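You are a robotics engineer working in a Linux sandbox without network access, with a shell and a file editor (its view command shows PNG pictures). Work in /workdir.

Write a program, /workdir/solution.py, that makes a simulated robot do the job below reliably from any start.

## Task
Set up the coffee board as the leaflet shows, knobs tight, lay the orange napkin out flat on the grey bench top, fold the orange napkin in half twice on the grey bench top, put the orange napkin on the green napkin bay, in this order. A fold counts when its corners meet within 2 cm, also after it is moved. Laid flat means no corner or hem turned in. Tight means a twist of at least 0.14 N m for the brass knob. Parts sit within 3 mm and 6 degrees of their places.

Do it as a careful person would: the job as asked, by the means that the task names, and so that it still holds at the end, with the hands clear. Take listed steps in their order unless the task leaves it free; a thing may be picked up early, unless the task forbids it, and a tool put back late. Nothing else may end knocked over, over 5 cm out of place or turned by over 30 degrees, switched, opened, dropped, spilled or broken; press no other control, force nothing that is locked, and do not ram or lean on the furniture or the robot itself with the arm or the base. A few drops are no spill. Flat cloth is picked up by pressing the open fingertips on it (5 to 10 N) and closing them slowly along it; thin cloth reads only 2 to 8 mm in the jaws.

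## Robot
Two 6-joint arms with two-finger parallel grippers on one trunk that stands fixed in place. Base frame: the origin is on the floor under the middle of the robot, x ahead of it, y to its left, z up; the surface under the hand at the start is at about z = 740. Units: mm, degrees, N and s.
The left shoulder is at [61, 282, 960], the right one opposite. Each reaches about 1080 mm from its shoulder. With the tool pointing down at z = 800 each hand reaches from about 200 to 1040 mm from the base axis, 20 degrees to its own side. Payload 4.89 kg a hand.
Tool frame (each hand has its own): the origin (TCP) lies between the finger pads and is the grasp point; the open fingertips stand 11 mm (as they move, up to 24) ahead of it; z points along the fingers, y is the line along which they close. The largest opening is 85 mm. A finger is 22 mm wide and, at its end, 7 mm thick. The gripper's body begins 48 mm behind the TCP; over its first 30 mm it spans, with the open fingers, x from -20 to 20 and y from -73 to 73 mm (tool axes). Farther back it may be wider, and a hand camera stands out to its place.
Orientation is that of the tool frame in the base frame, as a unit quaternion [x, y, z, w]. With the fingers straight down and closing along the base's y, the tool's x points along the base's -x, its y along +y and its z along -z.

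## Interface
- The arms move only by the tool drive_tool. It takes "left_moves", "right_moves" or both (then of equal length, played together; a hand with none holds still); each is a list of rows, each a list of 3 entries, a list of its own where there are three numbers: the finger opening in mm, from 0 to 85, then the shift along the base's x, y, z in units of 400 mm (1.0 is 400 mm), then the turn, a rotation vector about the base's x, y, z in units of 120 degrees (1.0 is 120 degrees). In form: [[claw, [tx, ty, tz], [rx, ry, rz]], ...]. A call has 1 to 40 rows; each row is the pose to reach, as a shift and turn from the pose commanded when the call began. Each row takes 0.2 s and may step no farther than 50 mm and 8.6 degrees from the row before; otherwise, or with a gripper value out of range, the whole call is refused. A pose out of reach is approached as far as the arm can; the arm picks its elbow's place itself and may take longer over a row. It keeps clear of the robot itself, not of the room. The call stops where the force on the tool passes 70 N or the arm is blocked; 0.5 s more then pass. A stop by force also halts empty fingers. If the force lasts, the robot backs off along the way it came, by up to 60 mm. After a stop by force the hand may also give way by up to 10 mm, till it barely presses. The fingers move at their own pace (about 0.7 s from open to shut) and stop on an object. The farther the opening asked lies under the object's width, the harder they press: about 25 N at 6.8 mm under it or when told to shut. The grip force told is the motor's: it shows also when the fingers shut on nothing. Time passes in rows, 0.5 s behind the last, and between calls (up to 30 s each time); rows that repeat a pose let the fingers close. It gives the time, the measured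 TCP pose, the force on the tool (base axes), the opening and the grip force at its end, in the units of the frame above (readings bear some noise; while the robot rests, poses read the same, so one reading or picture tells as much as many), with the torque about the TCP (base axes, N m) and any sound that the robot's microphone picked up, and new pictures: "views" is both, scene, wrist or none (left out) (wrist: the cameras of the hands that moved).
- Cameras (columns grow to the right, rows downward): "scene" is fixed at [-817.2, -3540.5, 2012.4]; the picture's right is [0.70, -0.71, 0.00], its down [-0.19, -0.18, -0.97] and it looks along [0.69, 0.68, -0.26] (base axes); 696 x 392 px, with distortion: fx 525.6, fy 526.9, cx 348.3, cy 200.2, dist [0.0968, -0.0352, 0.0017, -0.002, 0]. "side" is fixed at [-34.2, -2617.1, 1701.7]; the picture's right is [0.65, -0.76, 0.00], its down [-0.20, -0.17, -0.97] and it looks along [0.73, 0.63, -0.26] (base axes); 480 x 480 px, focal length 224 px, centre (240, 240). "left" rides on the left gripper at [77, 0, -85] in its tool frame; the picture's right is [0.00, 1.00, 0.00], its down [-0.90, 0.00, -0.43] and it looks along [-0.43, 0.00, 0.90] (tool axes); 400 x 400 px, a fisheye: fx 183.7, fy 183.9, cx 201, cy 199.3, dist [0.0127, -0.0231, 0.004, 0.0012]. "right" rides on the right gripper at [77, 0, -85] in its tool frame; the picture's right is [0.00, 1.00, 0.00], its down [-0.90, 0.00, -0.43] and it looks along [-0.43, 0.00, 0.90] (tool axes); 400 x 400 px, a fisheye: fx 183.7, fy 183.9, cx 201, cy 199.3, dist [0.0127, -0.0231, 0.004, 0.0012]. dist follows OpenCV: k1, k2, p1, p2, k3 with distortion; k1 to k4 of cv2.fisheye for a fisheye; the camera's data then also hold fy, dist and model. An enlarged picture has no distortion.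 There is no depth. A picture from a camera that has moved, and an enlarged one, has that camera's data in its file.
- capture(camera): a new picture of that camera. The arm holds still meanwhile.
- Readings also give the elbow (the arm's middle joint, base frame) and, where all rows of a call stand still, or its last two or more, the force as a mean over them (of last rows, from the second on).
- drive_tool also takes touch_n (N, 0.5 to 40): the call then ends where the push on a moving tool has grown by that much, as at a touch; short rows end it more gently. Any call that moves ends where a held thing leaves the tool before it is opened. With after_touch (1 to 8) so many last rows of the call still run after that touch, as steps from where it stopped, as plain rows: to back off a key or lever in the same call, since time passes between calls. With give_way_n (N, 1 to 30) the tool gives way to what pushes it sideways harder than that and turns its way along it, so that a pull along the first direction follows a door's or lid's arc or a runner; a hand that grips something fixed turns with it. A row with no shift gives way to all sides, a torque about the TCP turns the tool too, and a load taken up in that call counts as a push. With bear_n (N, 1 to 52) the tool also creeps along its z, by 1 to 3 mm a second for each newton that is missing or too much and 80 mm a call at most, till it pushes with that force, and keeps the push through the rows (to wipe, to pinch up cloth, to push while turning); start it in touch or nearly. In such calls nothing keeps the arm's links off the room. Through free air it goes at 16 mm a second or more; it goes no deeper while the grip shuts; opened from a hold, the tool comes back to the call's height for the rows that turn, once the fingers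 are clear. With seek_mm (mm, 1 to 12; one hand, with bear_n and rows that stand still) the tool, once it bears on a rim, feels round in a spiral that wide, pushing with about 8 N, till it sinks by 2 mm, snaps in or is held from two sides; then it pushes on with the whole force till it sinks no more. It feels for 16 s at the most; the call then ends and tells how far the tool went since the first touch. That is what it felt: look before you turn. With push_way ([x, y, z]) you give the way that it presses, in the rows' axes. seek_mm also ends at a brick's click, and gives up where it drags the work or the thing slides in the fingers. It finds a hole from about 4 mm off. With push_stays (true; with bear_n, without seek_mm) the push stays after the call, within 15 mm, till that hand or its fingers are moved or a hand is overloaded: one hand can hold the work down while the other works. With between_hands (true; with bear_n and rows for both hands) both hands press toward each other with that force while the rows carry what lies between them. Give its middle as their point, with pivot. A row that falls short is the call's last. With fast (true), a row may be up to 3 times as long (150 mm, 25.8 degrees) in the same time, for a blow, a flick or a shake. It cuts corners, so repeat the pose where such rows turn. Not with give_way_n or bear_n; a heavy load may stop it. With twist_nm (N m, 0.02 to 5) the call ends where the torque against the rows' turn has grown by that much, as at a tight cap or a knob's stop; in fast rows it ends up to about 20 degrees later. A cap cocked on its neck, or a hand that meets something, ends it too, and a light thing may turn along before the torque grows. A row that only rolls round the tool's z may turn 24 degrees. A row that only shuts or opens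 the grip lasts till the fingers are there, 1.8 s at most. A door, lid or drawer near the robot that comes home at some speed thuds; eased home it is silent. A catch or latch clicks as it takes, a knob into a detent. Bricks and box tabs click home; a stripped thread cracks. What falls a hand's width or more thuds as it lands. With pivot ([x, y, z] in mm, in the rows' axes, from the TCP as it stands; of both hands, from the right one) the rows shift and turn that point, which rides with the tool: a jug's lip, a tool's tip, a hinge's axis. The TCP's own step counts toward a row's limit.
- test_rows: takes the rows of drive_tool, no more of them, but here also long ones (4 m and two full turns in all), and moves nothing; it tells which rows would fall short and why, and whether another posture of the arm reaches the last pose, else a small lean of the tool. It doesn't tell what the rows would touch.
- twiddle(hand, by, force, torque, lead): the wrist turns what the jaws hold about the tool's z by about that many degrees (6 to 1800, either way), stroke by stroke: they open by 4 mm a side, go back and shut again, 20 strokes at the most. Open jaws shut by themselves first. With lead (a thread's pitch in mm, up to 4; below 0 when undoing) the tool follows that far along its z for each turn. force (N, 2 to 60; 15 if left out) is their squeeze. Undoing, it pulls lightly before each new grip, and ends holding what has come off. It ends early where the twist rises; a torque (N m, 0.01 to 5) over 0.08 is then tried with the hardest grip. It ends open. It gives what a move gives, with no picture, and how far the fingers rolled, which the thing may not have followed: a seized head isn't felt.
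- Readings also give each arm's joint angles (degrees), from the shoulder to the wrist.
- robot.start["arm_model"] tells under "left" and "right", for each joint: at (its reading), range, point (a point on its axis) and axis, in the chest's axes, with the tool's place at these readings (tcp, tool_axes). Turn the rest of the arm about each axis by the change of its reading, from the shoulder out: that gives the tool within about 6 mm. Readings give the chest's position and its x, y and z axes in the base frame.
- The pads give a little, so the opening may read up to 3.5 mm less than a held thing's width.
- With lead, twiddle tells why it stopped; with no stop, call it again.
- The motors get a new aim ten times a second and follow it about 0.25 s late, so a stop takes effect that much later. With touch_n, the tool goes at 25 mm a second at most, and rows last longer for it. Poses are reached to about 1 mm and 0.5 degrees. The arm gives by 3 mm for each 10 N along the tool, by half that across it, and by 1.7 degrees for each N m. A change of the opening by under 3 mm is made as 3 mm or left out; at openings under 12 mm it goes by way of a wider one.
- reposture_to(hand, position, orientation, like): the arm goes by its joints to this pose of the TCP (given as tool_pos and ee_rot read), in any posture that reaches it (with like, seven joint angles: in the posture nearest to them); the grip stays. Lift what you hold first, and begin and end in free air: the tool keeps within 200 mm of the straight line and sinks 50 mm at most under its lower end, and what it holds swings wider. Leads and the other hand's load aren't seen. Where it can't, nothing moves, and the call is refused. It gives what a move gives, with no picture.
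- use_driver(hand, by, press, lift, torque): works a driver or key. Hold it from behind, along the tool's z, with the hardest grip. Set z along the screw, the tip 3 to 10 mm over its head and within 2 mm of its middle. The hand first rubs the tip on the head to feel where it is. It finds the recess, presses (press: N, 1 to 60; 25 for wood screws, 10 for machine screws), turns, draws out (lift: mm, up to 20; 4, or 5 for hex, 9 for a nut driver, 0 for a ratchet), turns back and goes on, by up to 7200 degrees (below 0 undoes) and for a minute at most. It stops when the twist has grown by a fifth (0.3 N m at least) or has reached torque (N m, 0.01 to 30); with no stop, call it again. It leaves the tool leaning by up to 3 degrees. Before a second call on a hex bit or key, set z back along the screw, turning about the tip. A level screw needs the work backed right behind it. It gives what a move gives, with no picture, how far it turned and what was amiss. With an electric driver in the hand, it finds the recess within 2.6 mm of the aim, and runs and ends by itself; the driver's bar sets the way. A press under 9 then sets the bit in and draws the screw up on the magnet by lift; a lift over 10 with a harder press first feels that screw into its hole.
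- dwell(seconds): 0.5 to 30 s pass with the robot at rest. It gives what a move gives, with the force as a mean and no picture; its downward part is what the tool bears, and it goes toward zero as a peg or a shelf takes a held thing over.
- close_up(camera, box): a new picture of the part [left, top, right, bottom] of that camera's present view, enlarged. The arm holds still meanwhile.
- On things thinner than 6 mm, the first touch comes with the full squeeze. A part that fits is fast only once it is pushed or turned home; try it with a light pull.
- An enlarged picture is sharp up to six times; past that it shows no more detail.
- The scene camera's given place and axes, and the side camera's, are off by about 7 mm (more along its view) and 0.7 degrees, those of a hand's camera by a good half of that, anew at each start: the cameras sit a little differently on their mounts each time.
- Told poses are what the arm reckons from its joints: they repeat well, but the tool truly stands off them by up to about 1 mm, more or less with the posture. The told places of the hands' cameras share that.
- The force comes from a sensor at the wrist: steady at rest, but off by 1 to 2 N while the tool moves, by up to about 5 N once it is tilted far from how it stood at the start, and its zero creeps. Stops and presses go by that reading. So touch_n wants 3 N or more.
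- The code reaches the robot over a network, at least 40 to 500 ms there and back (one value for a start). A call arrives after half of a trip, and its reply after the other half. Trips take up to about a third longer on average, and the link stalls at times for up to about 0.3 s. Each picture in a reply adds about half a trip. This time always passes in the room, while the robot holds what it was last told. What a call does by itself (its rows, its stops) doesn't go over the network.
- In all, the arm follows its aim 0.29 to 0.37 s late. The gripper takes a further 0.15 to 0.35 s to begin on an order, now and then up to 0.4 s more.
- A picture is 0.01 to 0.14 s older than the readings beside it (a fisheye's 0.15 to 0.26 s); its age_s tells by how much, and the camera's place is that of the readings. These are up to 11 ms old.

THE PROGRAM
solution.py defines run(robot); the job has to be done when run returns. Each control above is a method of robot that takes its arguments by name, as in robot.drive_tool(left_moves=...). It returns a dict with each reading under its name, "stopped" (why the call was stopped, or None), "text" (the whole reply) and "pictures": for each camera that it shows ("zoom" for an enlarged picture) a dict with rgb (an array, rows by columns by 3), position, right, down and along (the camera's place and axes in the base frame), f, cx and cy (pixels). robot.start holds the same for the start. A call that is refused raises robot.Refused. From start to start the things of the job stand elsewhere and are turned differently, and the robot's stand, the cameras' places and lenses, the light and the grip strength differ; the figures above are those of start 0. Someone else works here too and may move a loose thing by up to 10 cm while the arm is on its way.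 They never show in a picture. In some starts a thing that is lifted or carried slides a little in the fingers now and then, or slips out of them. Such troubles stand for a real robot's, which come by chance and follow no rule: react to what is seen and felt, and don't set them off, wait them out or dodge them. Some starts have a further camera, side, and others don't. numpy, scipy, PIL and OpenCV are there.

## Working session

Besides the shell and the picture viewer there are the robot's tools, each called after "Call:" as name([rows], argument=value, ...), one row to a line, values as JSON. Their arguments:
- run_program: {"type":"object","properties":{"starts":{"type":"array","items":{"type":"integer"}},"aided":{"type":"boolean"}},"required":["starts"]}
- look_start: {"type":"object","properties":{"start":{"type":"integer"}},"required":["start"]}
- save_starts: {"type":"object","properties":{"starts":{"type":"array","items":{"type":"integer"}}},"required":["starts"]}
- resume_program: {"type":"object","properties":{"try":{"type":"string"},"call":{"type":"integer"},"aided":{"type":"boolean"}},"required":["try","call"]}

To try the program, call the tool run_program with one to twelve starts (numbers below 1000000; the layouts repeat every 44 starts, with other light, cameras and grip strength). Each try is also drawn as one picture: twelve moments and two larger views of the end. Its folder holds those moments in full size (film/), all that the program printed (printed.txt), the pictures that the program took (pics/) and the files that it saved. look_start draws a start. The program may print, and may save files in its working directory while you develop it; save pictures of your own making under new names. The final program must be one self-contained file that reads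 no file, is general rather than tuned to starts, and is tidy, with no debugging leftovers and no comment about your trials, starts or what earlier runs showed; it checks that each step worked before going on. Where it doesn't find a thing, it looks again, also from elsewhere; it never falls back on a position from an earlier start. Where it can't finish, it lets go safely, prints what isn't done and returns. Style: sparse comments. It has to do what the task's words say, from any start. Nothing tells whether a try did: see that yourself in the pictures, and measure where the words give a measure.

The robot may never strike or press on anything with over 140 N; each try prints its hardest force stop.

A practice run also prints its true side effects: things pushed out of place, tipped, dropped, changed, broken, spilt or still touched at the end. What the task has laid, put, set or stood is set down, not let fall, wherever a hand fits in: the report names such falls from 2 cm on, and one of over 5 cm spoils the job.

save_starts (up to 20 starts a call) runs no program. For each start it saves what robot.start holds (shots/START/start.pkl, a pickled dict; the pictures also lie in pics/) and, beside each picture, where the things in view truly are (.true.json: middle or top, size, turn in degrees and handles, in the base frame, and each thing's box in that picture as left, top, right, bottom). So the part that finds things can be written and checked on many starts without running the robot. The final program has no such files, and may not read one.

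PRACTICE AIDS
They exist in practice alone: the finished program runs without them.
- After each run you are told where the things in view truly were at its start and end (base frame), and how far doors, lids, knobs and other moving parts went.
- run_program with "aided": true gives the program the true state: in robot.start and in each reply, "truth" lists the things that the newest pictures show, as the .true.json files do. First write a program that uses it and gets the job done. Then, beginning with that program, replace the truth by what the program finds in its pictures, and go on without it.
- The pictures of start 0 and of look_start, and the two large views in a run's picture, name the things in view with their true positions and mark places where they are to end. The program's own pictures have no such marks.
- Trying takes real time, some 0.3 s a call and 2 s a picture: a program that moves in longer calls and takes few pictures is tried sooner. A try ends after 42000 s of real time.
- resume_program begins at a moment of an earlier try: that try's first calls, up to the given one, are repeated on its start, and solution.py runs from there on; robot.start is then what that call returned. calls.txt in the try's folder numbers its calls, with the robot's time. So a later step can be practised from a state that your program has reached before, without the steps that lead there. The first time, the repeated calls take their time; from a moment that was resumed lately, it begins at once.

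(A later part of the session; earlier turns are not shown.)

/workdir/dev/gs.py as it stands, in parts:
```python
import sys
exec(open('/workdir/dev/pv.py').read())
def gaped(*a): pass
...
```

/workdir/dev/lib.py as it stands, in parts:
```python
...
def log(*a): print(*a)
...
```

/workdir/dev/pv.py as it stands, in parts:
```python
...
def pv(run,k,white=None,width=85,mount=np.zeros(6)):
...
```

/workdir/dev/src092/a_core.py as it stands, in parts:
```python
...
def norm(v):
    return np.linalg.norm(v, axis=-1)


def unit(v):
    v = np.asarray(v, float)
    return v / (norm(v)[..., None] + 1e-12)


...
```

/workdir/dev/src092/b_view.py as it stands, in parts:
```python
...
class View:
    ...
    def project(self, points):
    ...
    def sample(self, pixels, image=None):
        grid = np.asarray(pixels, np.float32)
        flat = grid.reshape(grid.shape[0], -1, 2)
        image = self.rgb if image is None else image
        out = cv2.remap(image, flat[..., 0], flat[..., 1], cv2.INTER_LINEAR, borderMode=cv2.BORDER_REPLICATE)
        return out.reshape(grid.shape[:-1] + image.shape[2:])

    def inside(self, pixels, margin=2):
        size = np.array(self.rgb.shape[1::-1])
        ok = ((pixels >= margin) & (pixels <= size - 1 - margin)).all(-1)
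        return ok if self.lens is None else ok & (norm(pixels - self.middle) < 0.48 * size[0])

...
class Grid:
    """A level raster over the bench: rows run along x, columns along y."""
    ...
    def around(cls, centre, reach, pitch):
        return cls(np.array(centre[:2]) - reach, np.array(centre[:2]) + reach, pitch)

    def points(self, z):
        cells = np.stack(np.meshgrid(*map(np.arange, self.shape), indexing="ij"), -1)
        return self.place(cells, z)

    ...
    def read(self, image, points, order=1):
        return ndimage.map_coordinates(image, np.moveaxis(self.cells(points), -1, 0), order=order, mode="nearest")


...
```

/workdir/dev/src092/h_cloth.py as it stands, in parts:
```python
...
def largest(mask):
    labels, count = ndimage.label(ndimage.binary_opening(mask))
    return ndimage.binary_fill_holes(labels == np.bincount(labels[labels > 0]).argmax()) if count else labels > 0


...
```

View /workdir/dev/m2.png

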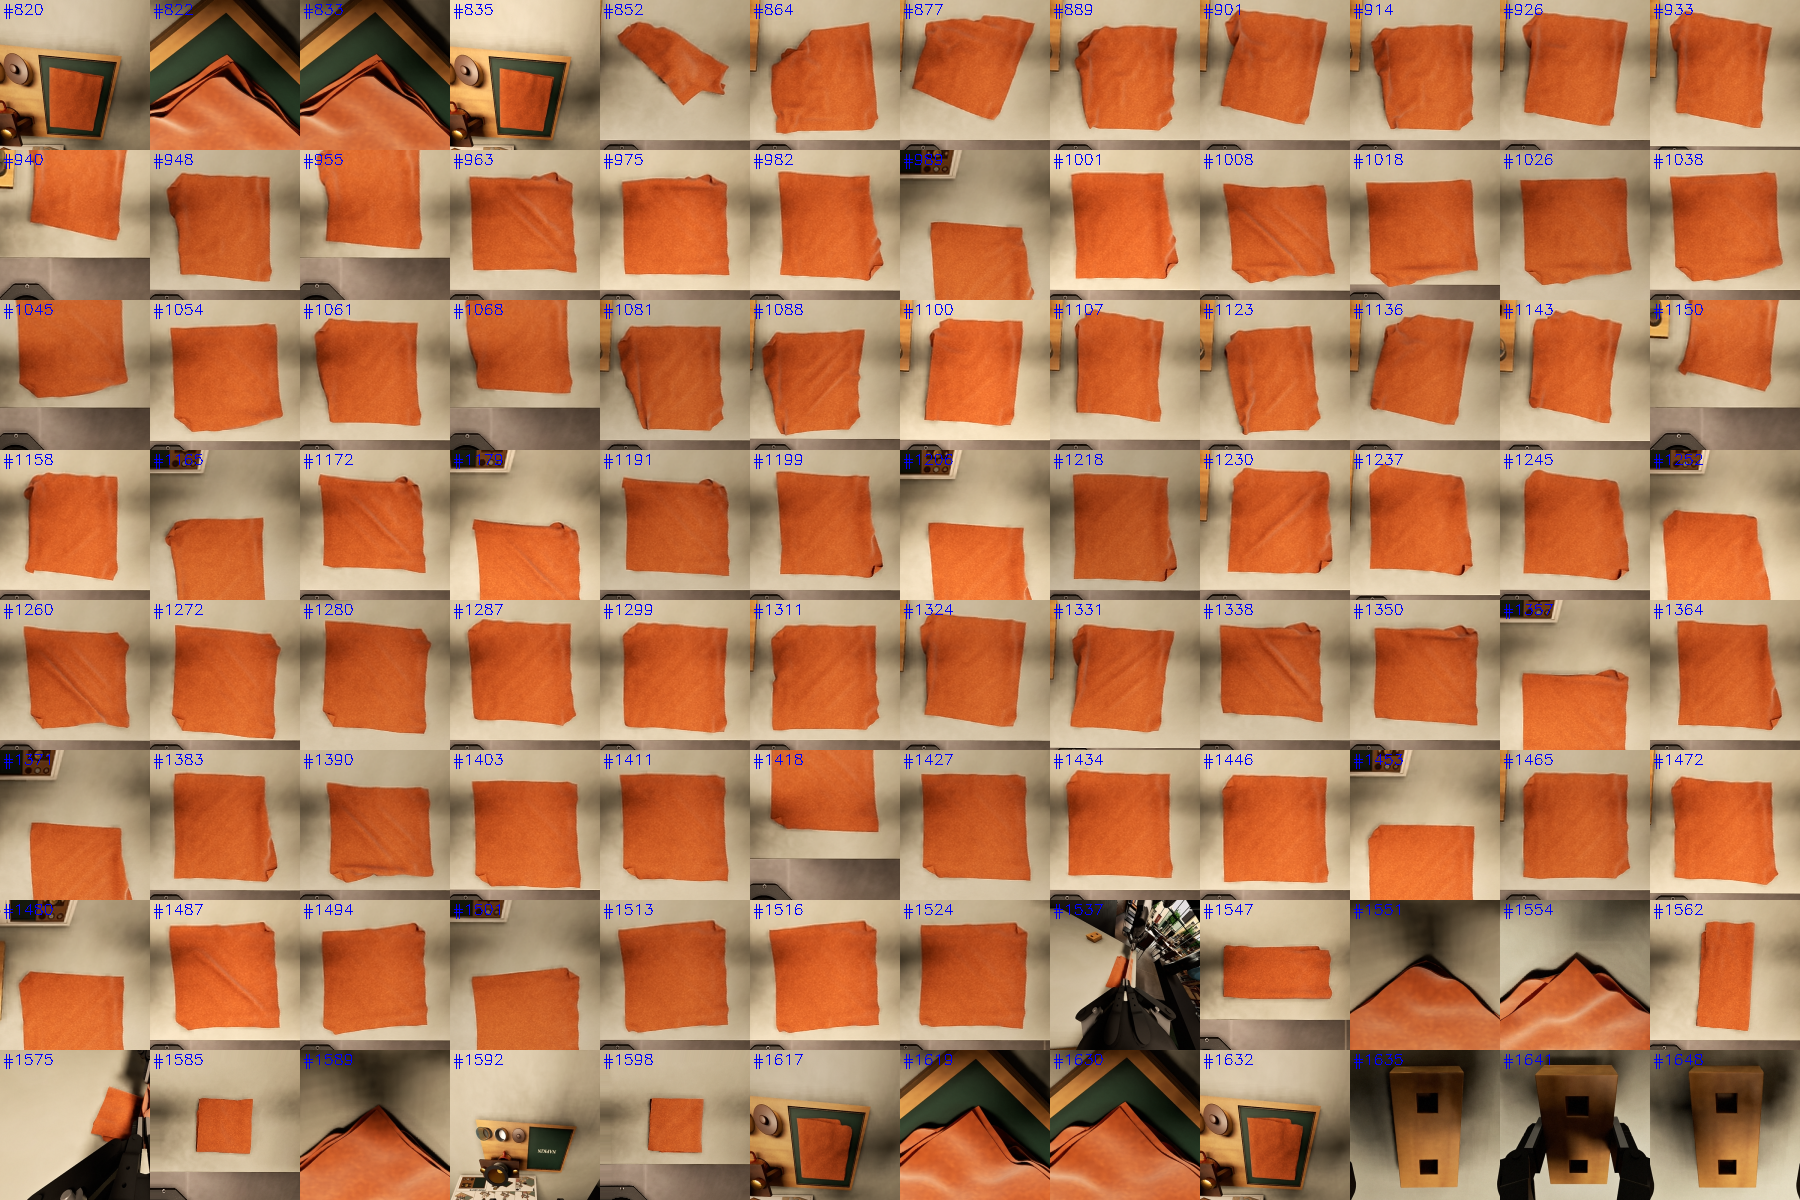

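```bash
cd /workdir && cat dev/pv.py | head -30 && cat > dev/t176.py <<'E'
exec(open('/workdir/dev/pv.py').read())
run='093_start176'; rows=[]
ims=[]
for k in (877,926,1008,1018,1026,1038,1054,1237,1245,1260,1272,1280,1403,1411,1427,1434,1446,1465,1472,1494,1513):
    vs=[pv(run,k),pv(run,k+1)]
    v=vs[0]
    c=(vs[0].eye+vs[1].eye)/2+[0,0,0]; g=Grid.around(c,330,2.); P=g.points(742); im=v.sample(v.project(P))
    red=np.log((im[...,0]+5)/(im[...,1]+5)); ok=v.inside(v.project(P),2); m=largest((red>np.percentile(red[ok],15)+0.24)&ok)
    pts=P[m][:,:2].astype(np.float32); box=cv2.boxPoints(cv2.minAreaRect(pts))
    d=[norm(pts-b).min() for b in box]; b=box[int(np.argmax(d))]; b=b+25*unit(pts.mean(0)-b)
    g=Grid.around(np.r_[b,742],55,0.55)
    two=[np.clip(w.sample(w.project(g.points(742)))[:200,:200][::-1,::-1,::-1],0,255).astype(np.uint8).copy() for w in vs]
    cv2.putText(two[0],f'#{k}',(2,14),0,.5,(255,0,0),1); ims.append(np.vstack(two))
cv2.imwrite('/workdir/dev/m3.png',np.vstack([np.hstack(ims[i:i+7]) for i in range(0,21,7)]))
E
python3 dev/t176.py
```

```text
exec(open('/workdir/dev/lib.py').read())
def pv(run,k,white=None,width=85,mount=np.zeros(6)):
    f=glob.glob(f'/workdir/runs/{run}/pics/{k:03d}_*.png')[0]; d=json.load(open(f[:-4]+'.json')); d['rgb']=cv2.imread(f)[:,:,::-1]
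    h=FH('left'); h.white=white; h.width=width; h.mount=mount
    A=np.column_stack([d[k] for k in('right','down','along')]); T=np.array([[0,1,0],[-.9,0,-.43],[-.43,0,.9]]).T
    h.rot=Rot.from_matrix(A@np.linalg.inv(T)); h.pos=np.array(d['position'])-h.rot.apply([77,0,-85]); v=View(d,h)
    if 'zoom' in f: v.shows=lambda p:v.inside(v.project(p),4)
    if white is None:
        if 'zoom' in f: h.white=np.array([200,190,170.])
        else: balance(v)
    return v
def crops(run,P,lo=0,hi=9999,R=60):
    ims=[]; P=np.array(P,float)
    for f in sorted(glob.glob(f'/workdir/runs/{run}/pics/*.png')):
        k=int(os.path.basename(f).split('_')[0])
        if not lo<=k<=hi or k==0: continue
        v=pv(run,k,np.array([200,190,170.])); p=v.project(P)
        if v.inside(p,5):
            r=int(max(8,R*v.focal[0]/norm(v.eye-P))); im=cv2.getRectSubPix(bgr(v),(2*r,2*r),tuple(map(float,p))); im=cv2.resize(im,(200,200),interpolation=cv2.INTER_CUBIC)
            cv2.circle(im,(100,100),30,(0,255,0),1); cv2.putText(im,f'{k} {np.round(v.eye).astype(int)}',(2,14),0,.45,(255,255,255),2); cv2.putText(im,f'{k} {np.round(v.eye).astype(int)}',(2,14),0,.45,(255,0,0)); ims.append(im)
    return ims
```

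View /workdir/dev/m3.png

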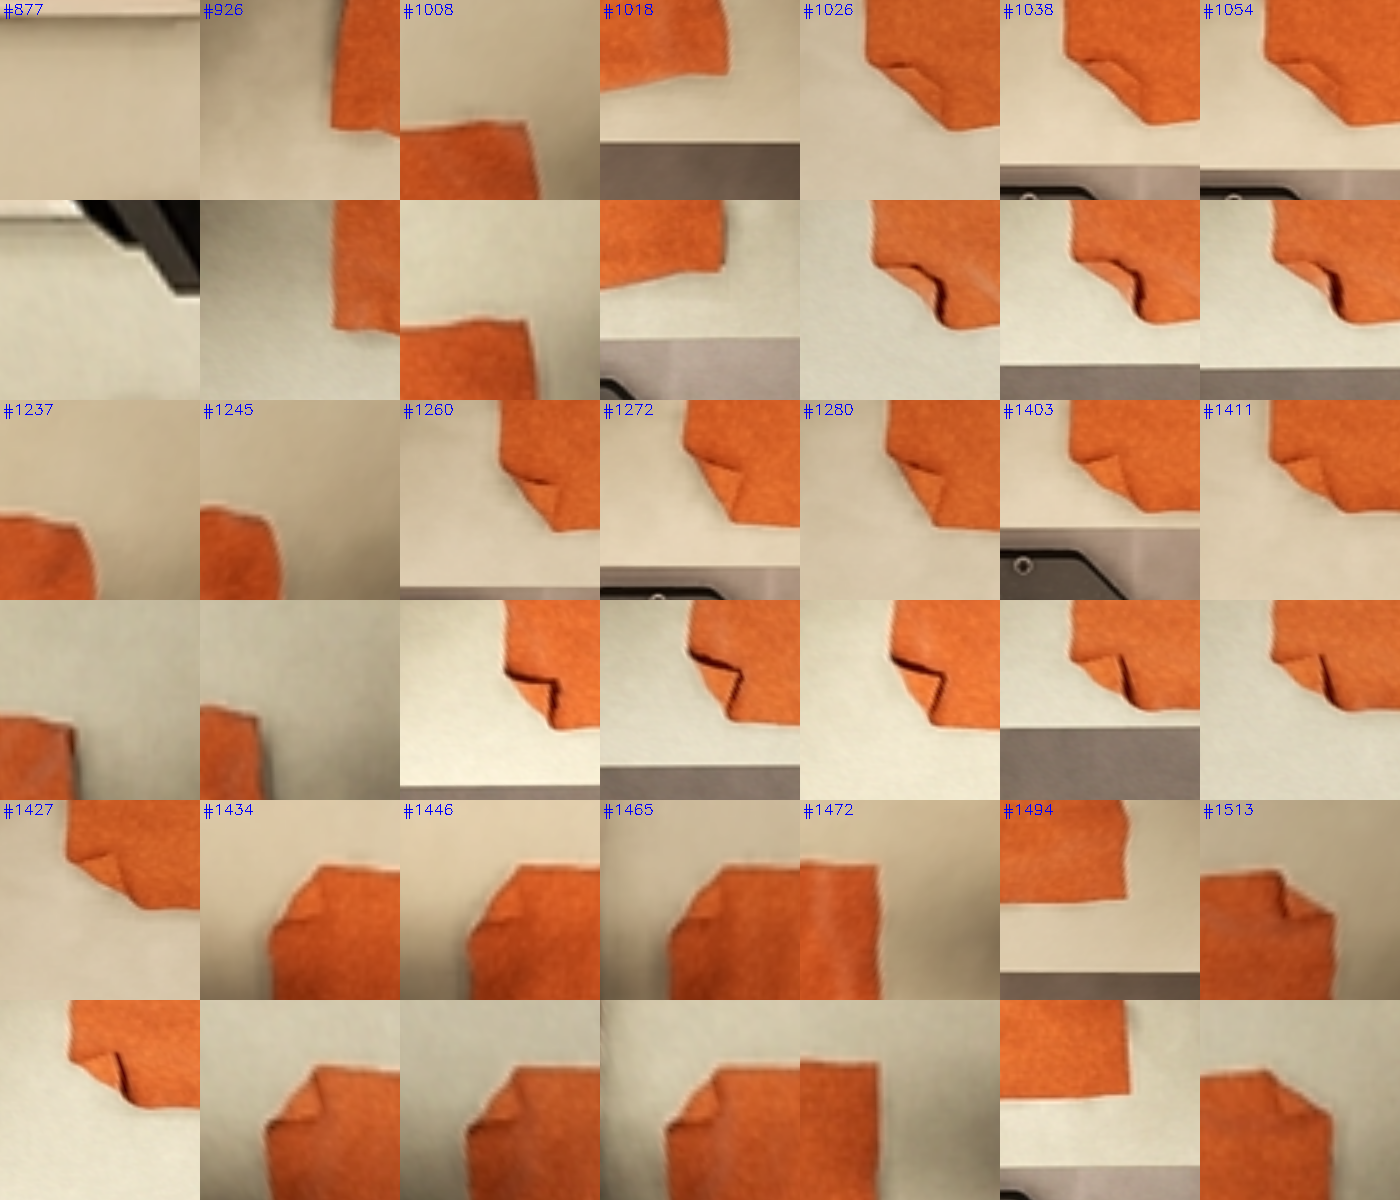

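```bash
cd /workdir && python3 - <<'E'
import glob,os,json
L=[l.split() for l in open('runs/093_start176/calls.txt')]
names=sorted(int(os.path.basename(f).split('_')[0]) for f in glob.glob('runs/093_start176/pics/*_zoom.png'))
cu=[int(l[0]) for l in L if l[3]=='close_up']
print(len(names),len(cu))
m=dict(zip(cu,names))
seg=[];prev=0
for i,l in enumerate(L):
    n,t=int(l[0]),float(l[1])
    if n>780:
        if l[3]=='close_up':
            if seg: print('call',n,'pic',m[n],len(seg),' '.join(seg)); 
            seg=[]
        else: seg.append(f'{t-prev:.1f}')
    prev=t
E
cat dev/n4.py; cat dev/mk.sh; cat dev/st.py | head -40
```

```text
377 377
call 791 pic 852 10 6.7 1.2 1.5 1.6 1.3 2.7 1.9 10.0 1.6 3.0
call 803 pic 864 10 3.2 1.4 4.3 1.2 4.0 1.6 6.2 3.5 1.7 2.7
call 815 pic 877 10 3.0 1.4 4.3 1.8 3.3 1.7 6.5 3.5 1.7 2.7
call 827 pic 889 10 2.9 1.5 4.2 1.3 3.2 1.2 6.1 3.5 1.6 2.8
call 839 pic 901 10 2.7 1.5 4.3 1.2 2.9 1.4 6.5 3.4 1.7 2.7
call 851 pic 914 10 3.0 1.4 9.7 1.2 3.4 1.2 6.1 3.4 1.7 2.8
call 863 pic 926 10 2.9 1.5 4.2 1.3 2.9 1.7 6.5 3.5 1.6 2.8
call 870 pic 933 5 2.9 1.5 2.8 1.9 2.7
call 877 pic 940 5 3.0 1.4 3.3 1.7 2.5
call 885 pic 948 6 4.4 2.5 1.8 3.3 1.6 4.6
call 892 pic 955 5 2.9 1.5 3.2 1.7 2.5
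call 899 pic 963 5 2.9 1.5 7.6 1.7 2.7
call 911 pic 975 10 4.6 2.7 1.5 3.6 1.7 2.1 1.4 3.7 1.6 4.6
call 918 pic 982 5 3.0 1.4 7.5 1.6 2.8
call 925 pic 989 5 2.9 1.5 3.2 1.7 2.5
call 937 pic 1001 10 4.8 2.9 1.5 3.6 1.7 2.0 1.7 3.5 1.6 4.6
call 944 pic 1008 5 3.0 1.4 7.7 1.7 2.7
call 953 pic 1018 7 3.0 1.4 1.7 2.6 2.7 1.6 2.8
call 961 pic 1026 6 4.7 2.7 1.9 3.0 1.7 4.5
call 973 pic 1038 10 4.7 2.6 1.5 4.1 1.6 2.1 1.4 3.5 1.7 4.5
call 980 pic 1045 5 3.0 1.5 2.7 1.6 2.6
call 989 pic 1054 7 2.9 1.5 1.6 2.8 2.7 1.7 2.7
call 996 pic 1061 5 3.0 1.4 7.3 1.6 2.8
call 1003 pic 1068 5 2.9 1.4 3.3 1.7 2.5
call 1015 pic 1081 10 2.7 1.4 4.3 1.2 2.9 1.5 6.0 3.5 1.6 2.8
call 1022 pic 1088 5 2.9 1.4 3.3 1.7 2.7
call 1034 pic 1100 10 2.9 1.5 4.2 1.3 2.9 1.2 6.5 3.5 1.6 2.7
call 1041 pic 1107 5 2.9 1.4 3.3 1.7 2.7
call 1057 pic 1123 14 2.9 1.4 9.7 1.3 1.9 1.4 10.5 1.2 3.1 1.1 6.1 3.4 1.7 2.8
call 1069 pic 1136 10 2.9 1.5 4.2 1.3 3.2 1.5 6.5 3.4 1.7 2.7
call 1076 pic 1143 5 2.9 1.5 3.2 1.7 2.8
call 1083 pic 1150 5 2.9 1.5 3.3 1.6 2.6
call 1091 pic 1158 6 4.3 2.5 1.9 3.2 1.7 4.7
call 1098 pic 1165 5 2.7 1.5 3.2 1.7 2.5
call 1105 pic 1172 5 3.1 1.5 7.6 1.7 2.7
call 1112 pic 1179 5 2.8 1.4 2.7 1.6 2.6
call 1124 pic 1191 10 4.9 2.9 1.4 3.9 1.6 1.9 1.5 3.6 1.7 4.6
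call 1131 pic 1199 5 3.0 1.4 7.9 1.6 2.8
call 1138 pic 1206 5 2.9 1.5 3.1 1.6 2.8
call 1150 pic 1218 10 4.9 2.9 1.4 3.5 1.6 2.1 1.5 3.4 1.7 4.6
call 1162 pic 1230 10 2.9 1.5 4.2 1.3 2.9 1.7 6.5 3.4 1.7 2.7
call 1169 pic 1237 5 3.0 1.4 3.3 1.6 2.8
call 1177 pic 1245 6 4.5 3.5 1.8 3.1 1.7 4.5
call 1184 pic 1252 5 2.7 1.4 3.3 1.7 2.5
call 1191 pic 1260 5 3.1 1.5 7.9 1.6 2.8
call 1203 pic 1272 10 4.7 2.6 1.5 3.4 1.7 2.1 1.4 3.5 1.6 4.6
call 1211 pic 1280 6 4.7 2.7 1.9 3.0 1.7 4.5
call 1218 pic 1287 5 2.9 1.5 7.8 1.7 2.7
call 1230 pic 1299 10 4.6 2.7 1.4 3.7 1.7 2.0 1.5 3.5 1.6 4.6
call 1242 pic 1311 10 2.9 1.4 4.3 1.3 2.9 1.8 5.8 3.4 1.7 2.7
call 1254 pic 1324 10 2.8 1.5 4.3 1.2 2.9 1.3 6.4 3.5 1.7 2.7
call 1261 pic 1331 5 2.9 1.5 2.8 1.7 2.7
call 1268 pic 1338 5 2.9 1.4 7.3 1.6 2.8
call 1280 pic 1350 10 4.7 2.7 1.4 3.9 1.6 2.1 1.5 3.6 1.7 4.5
call 1287 pic 1357 5 2.8 1.5 2.4 1.7 2.5
call 1294 pic 1364 5 3.2 1.4 7.7 1.7 2.7
call 1301 pic 1371 5 3.0 1.4 3.3 1.7 2.5
call 1313 pic 1383 10 4.9 2.8 1.5 3.7 1.6 2.1 1.5 3.4 1.7 4.5
call 1320 pic 1390 5 2.9 1.5 7.5 1.6 2.8
call 1332 pic 1403 10 4.7 2.7 1.4 3.5 1.6 2.1 1.5 3.6 1.7 4.6
call 1340 pic 1411 6 4.7 2.7 1.8 3.1 1.6 4.8
call 1347 pic 1418 5 2.9 1.5 2.4 1.7 2.5
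call 1356 pic 1427 7 3.2 1.4 1.7 2.6 2.7 1.7 2.7
call 1363 pic 1434 5 3.0 1.4 7.5 1.6 2.8
call 1375 pic 1446 10 4.7 2.7 1.5 3.4 1.7 2.0 1.5 3.5 1.6 4.6
call 1382 pic 1453 5 2.7 1.4 2.9 1.7 2.5
call 1394 pic 1465 10 3.3 1.5 4.3 1.2 2.9 1.4 5.8 3.5 1.7 2.7
call 1401 pic 1472 5 3.0 1.4 3.1 1.6 2.8
call 1408 pic 1480 5 2.7 1.5 3.0 1.8 2.7
call 1415 pic 1487 5 3.2 1.4 7.3 1.6 2.8
call 1422 pic 1494 5 2.9 1.5 3.1 1.6 2.7
call 1429 pic 1501 5 2.7 1.4 2.5 1.6 2.6
call 1441 pic 1513 10 4.9 2.8 1.5 3.5 1.6 2.1 1.5 3.4 1.8 4.6
call 1444 pic 1516 1 1.9
call 1452 pic 1524 6 4.7 2.5 1.8 3.5 1.7 4.9
call 1465 pic 1537 11 5.1 2.6 1.9 2.8 1.7 4.6 3.1 3.1 4.5 3.1 3.0
call 1475 pic 1547 8 2.9 1.4 1.7 1.5 1.6 8.7 1.8 2.2
call 1479 pic 1551 2 2.6 4.9
call 1482 pic 1554 2 5.1 4.8
call 1489 pic 1562 6 5.0 1.7 1.8 4.9 1.7 4.5
call 1502 pic 1575 11 4.7 2.7 1.9 2.8 1.7 4.5 3.1 3.3 4.6 3.1 2.7
call 1512 pic 1585 8 3.1 1.4 1.7 1.5 1.6 8.7 1.8 2.2
call 1516 pic 1589 2 2.6 4.9
call 1519 pic 1592 2 5.6 0.1
call 1525 pic 1598 5 3.1 1.9 4.8 1.7 3.0
call 1544 pic 1617 17 4.4 2.7 1.8 2.9 1.6 3.3 4.3 3.1 3.0 3.9 5.1 6.3 4.9 1.4 1.7 6.2 2.3
call 1546 pic 1619 1 2.7
call 1556 pic 1630 9 2.0 1.5 1.6 1.5 3.7 1.4 1.7 1.5 3.6
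call 1558 pic 1632 1 2.8
call 1561 pic 1635 2 3.8 3.5
call 1567 pic 1641 5 1.3 1.9 2.1 1.2 2.5
call 1574 pic 1648 6 0.1 1.3 2.3 1.6 1.4 2.5
import traceback
def _WHEN(scene): return 2
def run(robot):
    b,sc=restore(robot,STATES['113']); _CAP[0]=b.now['time']+480; sc.things.remove(sc.one(HOLDER))
    b.call('capture',camera='left'); sc.napkin=np.array(true(b,'orange napkin')[0]['own_corners']).mean(0)
    try:
        sh=look_on_bench(sc); sketch(sc,sh,'look'); iron(sc,sh,sh.corners()[sh.chamfers().argmax()]); sc.cloth=np.array([sc.napkin])
        global faults; f=faults; faults=lambda s,c,i:f(s,c,True)
        fold_and_stow(sc)
    except Exception as e: log('TROUBLE',traceback.format_exc()[-600:])
#!/bin/bash
# usage: mk.sh experiment.py  -> solution.py = src + dev helpers + experiment
cd /workdir; cat src/*.py dev/devhead.py "$@" > solution.py; python3 -c "import ast;ast.parse(open('/workdir/solution.py').read())"; date
STATES={'055_start10': {'things': [('board', [755.0, 394.17, 740.0], -91.96), ('leaflet', [933.15, 118.6, 740.0], -82.59), ('filter', [799.47, 299.95, 876.0], -91.69), ('mug', [800.64, 300.33, 748.0], -91.63), ('glass', [691.82, 237.41, 748.0], -91.66), ('lid', [694.99, 365.07, 781.7], -91.68), ('milk pot', [693.73, 299.2, 748.0], -91.69), ('sugar pot', [695.23, 363.83, 748.0], -91.76), ('post holder', [938.77, -76.93, 740.0], 116.62), ('knob', [800.7, 357.96, 868.0], -91.68), ('knob', [798.13, 243.01, 868.0], -91.71), ('post', [797.84, 242.49, 748.0], -91.62), ('post', [801.41, 358.1, 748.0], -91.25), ('bridge', [799.65, 300.16, 858.0], -91.33), ('dripper', [799.43, 300.25, 856.5], -91.66)], 'fronts': [471.5], 'hands': [([0.576, -1.27, -5.011, -0.036, -0.191, 0.459], [220.857421875, 223.513671875, 201.64013671875]), ([-1.975, 1.152, -7.37, -0.133, -0.245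, -0.072], [238.9453125, 227.17578125, 202.875])]}}
```

```bash
cd /workdir && cat src/b_view.py | sed -n 1,125p; cat dev/lib.py; grep -n "def restore" -A22 dev/*.py | head -40; cat dev/naph.py; cat dev/full.py
```

```text
# ---------------------------------------------------------------- pictures

class View:
    """A hand camera's picture, with the camera's place corrected by the measured mount error."""

    def __init__(self, picture, hand):
        self.data, self.hand = picture, hand
        self.rgb = np.asarray(picture["rgb"], np.float32)
        self.told = np.column_stack([picture[k] for k in ("right", "down", "along")])
        self.focal = np.array([picture["f"], picture.get("fy", picture["f"])])
        self.middle = np.array([picture["cx"], picture["cy"]]) - 0.5
        self.lens = picture["dist"] if picture.get("model") == "fisheye" else None
        self.tool = (hand.pos, hand.rot, hand.width)
        self.mounted(hand.mount)

    def mounted(self, mount):
        self.eye = np.asarray(self.data["position"], float) + self.told @ mount[:3]
        self.axes = self.told @ Rot.from_rotvec(mount[3:], degrees=True).as_matrix()

    def bulge(self, angle):
        return 1 + sum(k * angle ** (2 * i + 2) for i, k in enumerate(self.lens))

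    def project(self, points):
        local = (np.asarray(points, float) - self.eye) @ self.axes
        if self.lens is None:
            flat = local[..., :2] / np.maximum(local[..., 2:], 1e-3)
        else:
            radius = norm(local[..., :2]) + 1e-9
            angle = np.minimum(np.arctan2(radius, local[..., 2]), 1.5)
            flat = local[..., :2] * (angle * self.bulge(angle) / radius)[..., None]
        return flat * self.focal + self.middle

    def rays(self, pixels):
        flat = (np.asarray(pixels, float) - self.middle) / self.focal
        depth = np.ones(flat.shape[:-1])
        if self.lens is not None:
            radius = angle = norm(flat) + 1e-9
            for _ in range(6):
                angle = radius / self.bulge(angle)
            flat, depth = flat * (np.sin(angle) / radius)[..., None], np.cos(angle)
        return unit(np.concatenate([flat, depth[..., None]], -1) @ self.axes.T)

    def lift(self, pixels, z):
        rays = self.rays(pixels)
        return self.eye + rays * ((z - self.eye[2]) / np.minimum(rays[..., 2], -1e-3))[..., None]

    def sample(self, pixels, image=None):
        grid = np.asarray(pixels, np.float32)
        flat = grid.reshape(grid.shape[0], -1, 2)
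        image = self.rgb if image is None else image
        out = cv2.remap(image, flat[..., 0], flat[..., 1], cv2.INTER_LINEAR, borderMode=cv2.BORDER_REPLICATE)
        return out.reshape(grid.shape[:-1] + image.shape[2:])

    def inside(self, pixels, margin=2):
        size = np.array(self.rgb.shape[1::-1])
        ok = ((pixels >= margin) & (pixels <= size - 1 - margin)).all(-1)
        return ok if self.lens is None else ok & (norm(pixels - self.middle) < 0.48 * size[0])

    def shows(self, points):
        """Whether points are in the picture and not behind the hand's own fingers."""
        pos, rot, opening = self.tool
        eye, local = (self.eye - pos) @ rot.as_matrix(), (points - pos) @ rot.as_matrix()
        seen = self.inside(self.project(points), 4)
        between = (np.abs(local) < (25, min(opening / 2 + 1, 9), 45)).all(-1)
        for x in (12, 0, -12):
            cut = eye + (local - eye) * ((eye[0] - x) / np.maximum(eye[0] - local[..., 0], 1e-3))[..., None]
            out, back = np.abs(cut[..., 1]) - opening / 2, tip(opening) - cut[..., 2]
            finger = (back > -2) & (out > -1.5 - np.maximum(back - 38, 0)) & (out < np.clip(back, 15, 36))
            seen &= between | (local[..., 0] > x) | ~(finger | (cut[..., 2] < -40))
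        return seen

    def tones(self, points):
        """Lightness, redness and blueness as logarithms, against the bench's own colour."""
        colour = np.log((self.sample(self.project(points)) / self.hand.white + 0.04) / 1.04)
        return np.stack([colour.mean(-1), colour[..., 0] - colour[..., 1], colour[..., 2] - colour[..., 1]], -1)


class Grid:
    """A level raster over the bench: rows run along x, columns along y."""

    def __init__(self, low, high, pitch):
        self.low, self.pitch = np.array(low[:2], float), pitch
        self.shape = tuple(np.ceil((np.array(high[:2]) - self.low) / pitch).astype(int) + 1)

    @classmethod
    def around(cls, centre, reach, pitch):
        return cls(np.array(centre[:2]) - reach, np.array(centre[:2]) + reach, pitch)

    def points(self, z):
        cells = np.stack(np.meshgrid(*map(np.arange, self.shape), indexing="ij"), -1)
        return self.place(cells, z)

    def place(self, cells, z):
        xy = self.low + np.asarray(cells, float) * self.pitch
        return np.concatenate([xy, np.full(xy.shape[:-1] + (1,), z)], -1)

    def cells(self, points):
        return (np.asarray(points, float)[..., :2] - self.low) / self.pitch

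    def read(self, image, points, order=1):
        return ndimage.map_coordinates(image, np.moveaxis(self.cells(points), -1, 0), order=order, mode="nearest")


TONES = {
    "wood": ((-1.3, 0.2), (0.05, 0.42), (-0.95, -0.28)),
    "green": ((-3.0, -0.7), (-0.9, -0.18), (-0.5, 0.0)),
    "brown": ((-3.0, -0.8), (0.28, 0.7), (-0.62, -0.15)),
    "brass": ((-2.6, 0.2), (0.0, 0.85), (-2.2, -0.66)),
    "gleam": ((-3.0, 0.4), (-0.02, 0.6), (-2.2, -0.35)),
    "red": ((-2.2, -0.2), (0.55, 1.8), (-0.42, 0.15)),
    "orange": ((-2.4, 0.3), (0.27, 1.3), (-1.1, -0.2)),
    "blue": ((-1.3, 0.0), (-0.7, -0.13), (0.04, 0.4)),
    "black": ((-3.3, -0.8), (-0.1, 0.22), (-0.2, 0.12)),
    "dark": ((-3.0, -0.45), (0.03, 0.7), (-0.62, 0.0)),
    "dim": ((-1.4, -0.35), (-0.1, 0.15), (-0.17, 0.08)),
    "pale": ((-0.5, 0.4), (-0.08, 0.1), (-0.1, 0.12)),
    "grey": ((-3.0, 0.6), (-0.12, 0.13), (-0.2, 0.15)),
    "plain": ((-1.3, 0.4), (-0.1, 0.13), (-0.2, 0.12)),
    "light": ((-0.9, 0.4), (-0.1, 0.4), (-0.95, 0.12)),
}


def likeness(tones, name):
    low, high = np.array(TONES[name]).T
    beyond = (np.maximum(low - tones, tones - high) / [0.3, 0.07, 0.07]).max(-1)
import sys,glob,pickle,json,os
exec(''.join(open(f).read() for f in sorted(glob.glob('/workdir/src/*.py'))))
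def trace(*a): pass
def keep(*a): pass
def versus(*a): return ''
def log(*a): print(*a)
np.set_printoptions(precision=2,suppress=True,linewidth=200)
class FH:
    def __init__(s,name): s.name=name; s.white=None; s.mount=np.zeros(6); s.side=1 if name=='left' else -1
def views(d,pat='*'):
    H={n:FH(n) for n in('left','right')}; out=[]
    for f in sorted(glob.glob(f'{d}/v[0-9][0-9][0-9]_{pat}.pkl')):
        r=pickle.load(open(f,'rb')); h=H[r['hand']]; h.pos,h.rot,h.width=r['tool'][0],Rot.from_quat(r['tool'][1]),r['tool'][2]
        if 'mount' in r:
            h=FH(r['hand']); h.pos,h.rot,h.width=r['tool'][0],Rot.from_quat(r['tool'][1]),r['tool'][2]; h.mount=r['mount']; h.white=r['white']
        v=View(r['data'],h); v.call=r.get('call'); v.tag=r['tag']; v.file=f; v.extra=r.get('extra'); out.append(v)
    return out
def bgr(v,s=1):
    im=np.clip(v.rgb,0,255).astype(np.uint8)[:,:,::-1].copy()
    return cv2.resize(im,None,fx=s,fy=s,interpolation=cv2.INTER_CUBIC) if s!=1 else im
sys.path.insert(0,'/workdir/dev')
from mg import montage
def show(ims,cols=4,out='/workdir/dev/m.png',rot=False,size=None): montage(ims,out,cols,rot,size)
def draw(v,items,s=2,text=None):
    im=bgr(v,s)
    for model,place in items:
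        pairs=place.world(outline(model,place,v)); 
        if not len(pairs): continue
        px=v.project(pairs[:,0]); _,_,w,near=match(v,pairs,0.6)
        for p,ok in zip(px,(w>.3)&near):
            cv2.circle(im,tuple(np.round(((p+.5)*s-.5)*8).astype(int)),int(9+2*s),(0,255,0) if ok else (255,0,255),-1,cv2.LINE_AA,3)
    if text: cv2.putText(im,text,(3,18),0,.55,(255,255,255),3); cv2.putText(im,text,(3,18),0,.55,(0,0,0),1)
    return im
def measure(build,g0,items,slack,reaches=(1.5,1,.7,.5,.5),mount=False,gs=2.0):
    """joint fit of shape parameters; items: list of [place, views]"""
    keys=list(g0); g=np.array([g0[k] for k in keys],float); free=np.flatnonzero(slack)
    for reach in reaches:
        hands=list({id(v.hand):v.hand for _,vs in items for v in vs}.values()) if mount else []
        n=len(g)+len(items)*len(free)+6*len(hands)
        H=np.zeros((n,n)); b=np.zeros(n); rows=[]
        M=build(**dict(zip(keys,g))); Ms=[build(**dict(zip(keys,g+1e-3*np.eye(len(g))[k]))) for k in range(len(g))]
        for i,(pl,vs) in enumerate(items):
            for v in vs:
                v.mounted(v.hand.mount); e=outline(M,pl,v); q,a,w,_=match(v,pl.world(e),reach)
                f=lambda pl,e:((v.project(pl.world(e[:,0]))-q)*a).sum(1)
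                r=f(pl,e); J=np.zeros((len(r),n))
                for k,m in enumerate(Ms):
                    e2=outline(m,pl,v)
                    if len(e2)==len(e): J[:,k]=(f(pl,e2)-r)/1e-3
                for j,k in enumerate(free):
                    d=np.eye(6)[k]*.01; J[:,len(g)+i*len(free)+j]=(f(Place(pl.pos+d[:3],Rot.from_rotvec(d[3:],degrees=True)*pl.rot),e)-r)/.01
                if mount:
                    o=len(g)+len(items)*len(free)+6*[id(h) for h in hands].index(id(v.hand))
                    for k in range(6): v.mounted(v.hand.mount+np.eye(6)[k]*.01); J[:,o+k]=(f(pl,e)-r)/.01
                    v.mounted(v.hand.mount)
                rows.append((J,r,w,np.full(len(r),max(.5,.3*reach*v.focal[0]/norm(pl.pos-v.eye)))))
        J,r,w,wd=[np.concatenate(x) for x in zip(*rows)]; st=np.zeros(n)
        pri=np.r_[np.full(len(g),gs),np.tile(np.array(slack)[free],len(items)),np.tile([3,3,3,.5,.5,.5],len(hands))]**-2.0
        for _ in range(6):
            W=w/(1+((r+J@st)/wd)**2)/(4*wd**2); st=-np.linalg.solve(J.T@(J*W[:,None])+np.diag(pri),J.T@(W*r))
        g+=st[:len(g)]
        for i,it in enumerate(items):
            d=np.zeros(6); d[free]=st[len(g)+i*len(free):len(g)+(i+1)*len(free)]; it[0]=Place(it[0].pos+d[:3],Rot.from_rotvec(d[3:],degrees=True)*it[0].rot)
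        for j,h in enumerate(hands): o=len(g)+len(items)*len(free)+6*j; h.mount=h.mount+st[o:o+6]
    for _,vs in items:
        for v in vs: v.mounted(v.hand.mount)
    return dict(zip(keys,np.round(g,2).tolist()))
from ov import truth
def startviews(n):
    s=pickle.load(open(f'/workdir/shots/{n}/start.pkl','rb')); out=[]
    for k in('left','right'):
        h=FH(k); h.pos,h.rot,h.width=np.array(s[k+'_tool_pos']),Rot.from_quat(s[k+'_ee_rot']),85.
        out.append(View(s['pictures'][k],h))
    return out

KINDS={k.name.replace(' ','_'):k for k in COUNTS}
def checks(d,pat='*',sel=None,cols=6,size=320):
    ims=[]
    for v in views(d,pat):
        k=KINDS.get(v.tag.replace('held_',''))
        if k is None or v.extra is None: continue
        pl=Place(v.extra[0],Rot.from_quat(v.extra[1])); s,c=support(k.edges,pl,v),colouring(k,pl,v)
        if sel and not sel(v,s,c): continue
        ims.append(draw(v,[(k.edges,pl)],1,f'{os.path.basename(v.file)[1:4]} {v.tag} {s:.2f} {c:.2f}'))
    return ims
def picview(run,k,mount=np.zeros(6),white=None,width=85.,name='left'):
    f=glob.glob(f'/workdir/runs/{run}/pics/{k:03d}_*.png')[0]; d=json.load(open(f[:-4]+'.json')); d['rgb']=cv2.imread(f)[:,:,::-1]
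    h=FH(name); h.mount=np.array(mount,float); h.white=white if white is not None else np.array([200,190,170.]); h.width=width
    h.pos,h.rot=np.array(d['position'])+[0,0,2000],Rot.identity(); v=View(d,h); v.shows=lambda p:v.inside(v.project(p),4); return v
dev/shim.py:15:def restore(robot,state):
dev/shim.py-16-    b=resumed(robot); sc=Scene(b); K={k.name:k for k in COUNTS}
dev/shim.py-17-    sc.things=[Thing(K[n],Place(p,y)) for n,p,y in state['things']]; sc.fronts=state['fronts']
dev/shim.py-18-    for h,(m,w) in zip(b.hands,state['hands']): h.mount=np.array(m); h.white=np.array(w)
dev/shim.py-19-    return b,sc
# ---- napkin dev helpers
_S=[0]
def _nap(scene):
    t=true(scene.bot,'orange napkin')
    return (np.array(t[0]['own_corners'],float),t[0]) if t else (None,None)
def _fmt(A): return str(np.round(A).astype(int).tolist()).replace(' ','')
def sketch(scene,sheet,tag,marks=()):
    C,t=_nap(scene); v=sheet.views[-1]; r=max(110,sheet.size.max()/2+50) if tag!='far' else 200; g=Grid.around(sheet.place.pos,r,r/150)
    im=v.sample(v.project(g.points(sheet.level)))[:301,:301][::-1,::-1,::-1].astype(np.uint8).copy()
    px=lambda p:tuple(int(x) for x in 300-g.cells(p)[::-1])
    for p in sheet.outline[::3]: cv2.circle(im,px(p),0,(0,255,255),-1)
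    for k,a in zip(*sheet.tips()): cv2.putText(im,str(int(a)),px(sheet.outline[k]),0,.4,(0,0,0))
    for p in marks: cv2.circle(im,px(p),5,(0,255,0),2)
    txt=f'{tag} sh {sheet.share:.2f} size {_fmt(sheet.size)} yaw {sheet.place.yaw:.0f} at {_fmt(sheet.place.pos[:2])} sq {_fmt(sheet.squareness())}'
    if C is not None:
        for i,p in enumerate(C):
            q=px(v.lift(v.project(p),sheet.level)); cv2.circle(im,q,2,(255,0,0),-1); cv2.putText(im,f'{i}:{int(p[2]-740)}',(q[0]-8,q[1]+13),0,.4,(255,0,0))
        txt+=f" | open {t['lies_open']} "+_state(C,t)
    _S[0]+=1
    if tag not in('round','far'): log(f's{_S[0]} t{int(scene.bot.now["time"])} c{_N[0]}',txt)
    cv2.putText(im,f"{_S[0]} {tag} {t['lies_open'] if t else round(sheet.share,2)}",(2,16),0,.55,(0,0,0),2); cv2.imwrite(f's{_S[0]:02d}_{tag.split()[0]}.png',im)
    if tag not in('round','lined'):
        for w in sheet.views: keep('sheet_'+tag.split()[0],w,C)
def _state(C,t):
    d=norm(C[:,None]-C)
    if d.max()<70: return f'SPREAD {d.max():.0f} xy {norm((C[:,None]-C)[...,:2]).max():.0f} '+_fmt(C-at(C.mean(0),740))+_fmt(C.mean(0)[:2])+f" top {t['top_z']-740:.0f}"
    s=norm(C-np.roll(C,-1,0))
    for k in (0,1):
        if max(s[k],s[k+2])<70: return 'PAIRS '+' '.join(_fmt((lambda a,b:a-b if a[2]>b[2] else b-a)(C[i],C[(i+1)%4]))+f'={s[i]:.0f}' for i in sorted((k,k+2),key=lambda i:-C[i,1]))+f" top {t['top_z']-740:.0f}"
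    return f'sides {_fmt(s)} diag {d[0,2]:.0f} {d[1,3]:.0f} z {_fmt(C[:,2]-740)}'
def held(scene,tag):
    C,t=_nap(scene)
    if C is None: return
    hs=[h for h in scene.bot.hands if h.claw==0 and h.width>.7]
    rel=[_fmt(frame(*h.turn[:2]).inv().apply(C[norm(C-h.pos).argmin()]-h.pos)-tip(0)*UP)+f'#{norm(C-h.pos).argmin()}' for h in hs]
    log('  ',tag,f'c{_N[0]}',*rel,[h.width for h in hs],_state(C,t))
def judge(scene,tag,corners):
    C,t=_nap(scene)
    if C is not None: log('  ',tag,'x',_fmt(corners[:,0]-scene.front-4),'true-est',*[_fmt(C[norm(C-c)<max(25,norm(C-c).min()+.1)]-c) for c in corners])
class Capped(Exception): pass
_CAP=[1e9]; _trace0=trace
def trace(bot,name,args,reply):
    _trace0(bot,name,args,reply)
    if bot.now['time']>_CAP[0]: log('CAPPED'); raise Capped()
def board_done(sc):
    b=sc.bot; log('BOARD DONE',b.now['time'],f'c{_N[0]}'); _CAP[0]=b.now['time']+_NAPCAP
    log('STATE',repr(dict(things=[(t.kind.name,t.place.pos.round(2).tolist(),round(float(t.place.yaw),2)) for t in sc.things],fronts=[float(sc.front)],hands=[(h.mount.round(3).tolist(),h.white.tolist()) for h in b.hands])))
_NAPCAP=2600
def gaped(view,bearing,g):
    t=true(view.hand.bot,'orange napkin'); C=np.array(t[0]['own_corners'],float) if t else None
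    keep('corner_out',view,C); log('   GAPE',bearing,round(float(g),1),_state(C,t[0]) if t else '')
import traceback
_run=run
def run(robot):
    _CAP[0]=1700
    try: _run(robot)
    except Exception as e: log('CRASH',traceback.format_exc()[-900:] if not isinstance(e,Capped) else 'capped')
```

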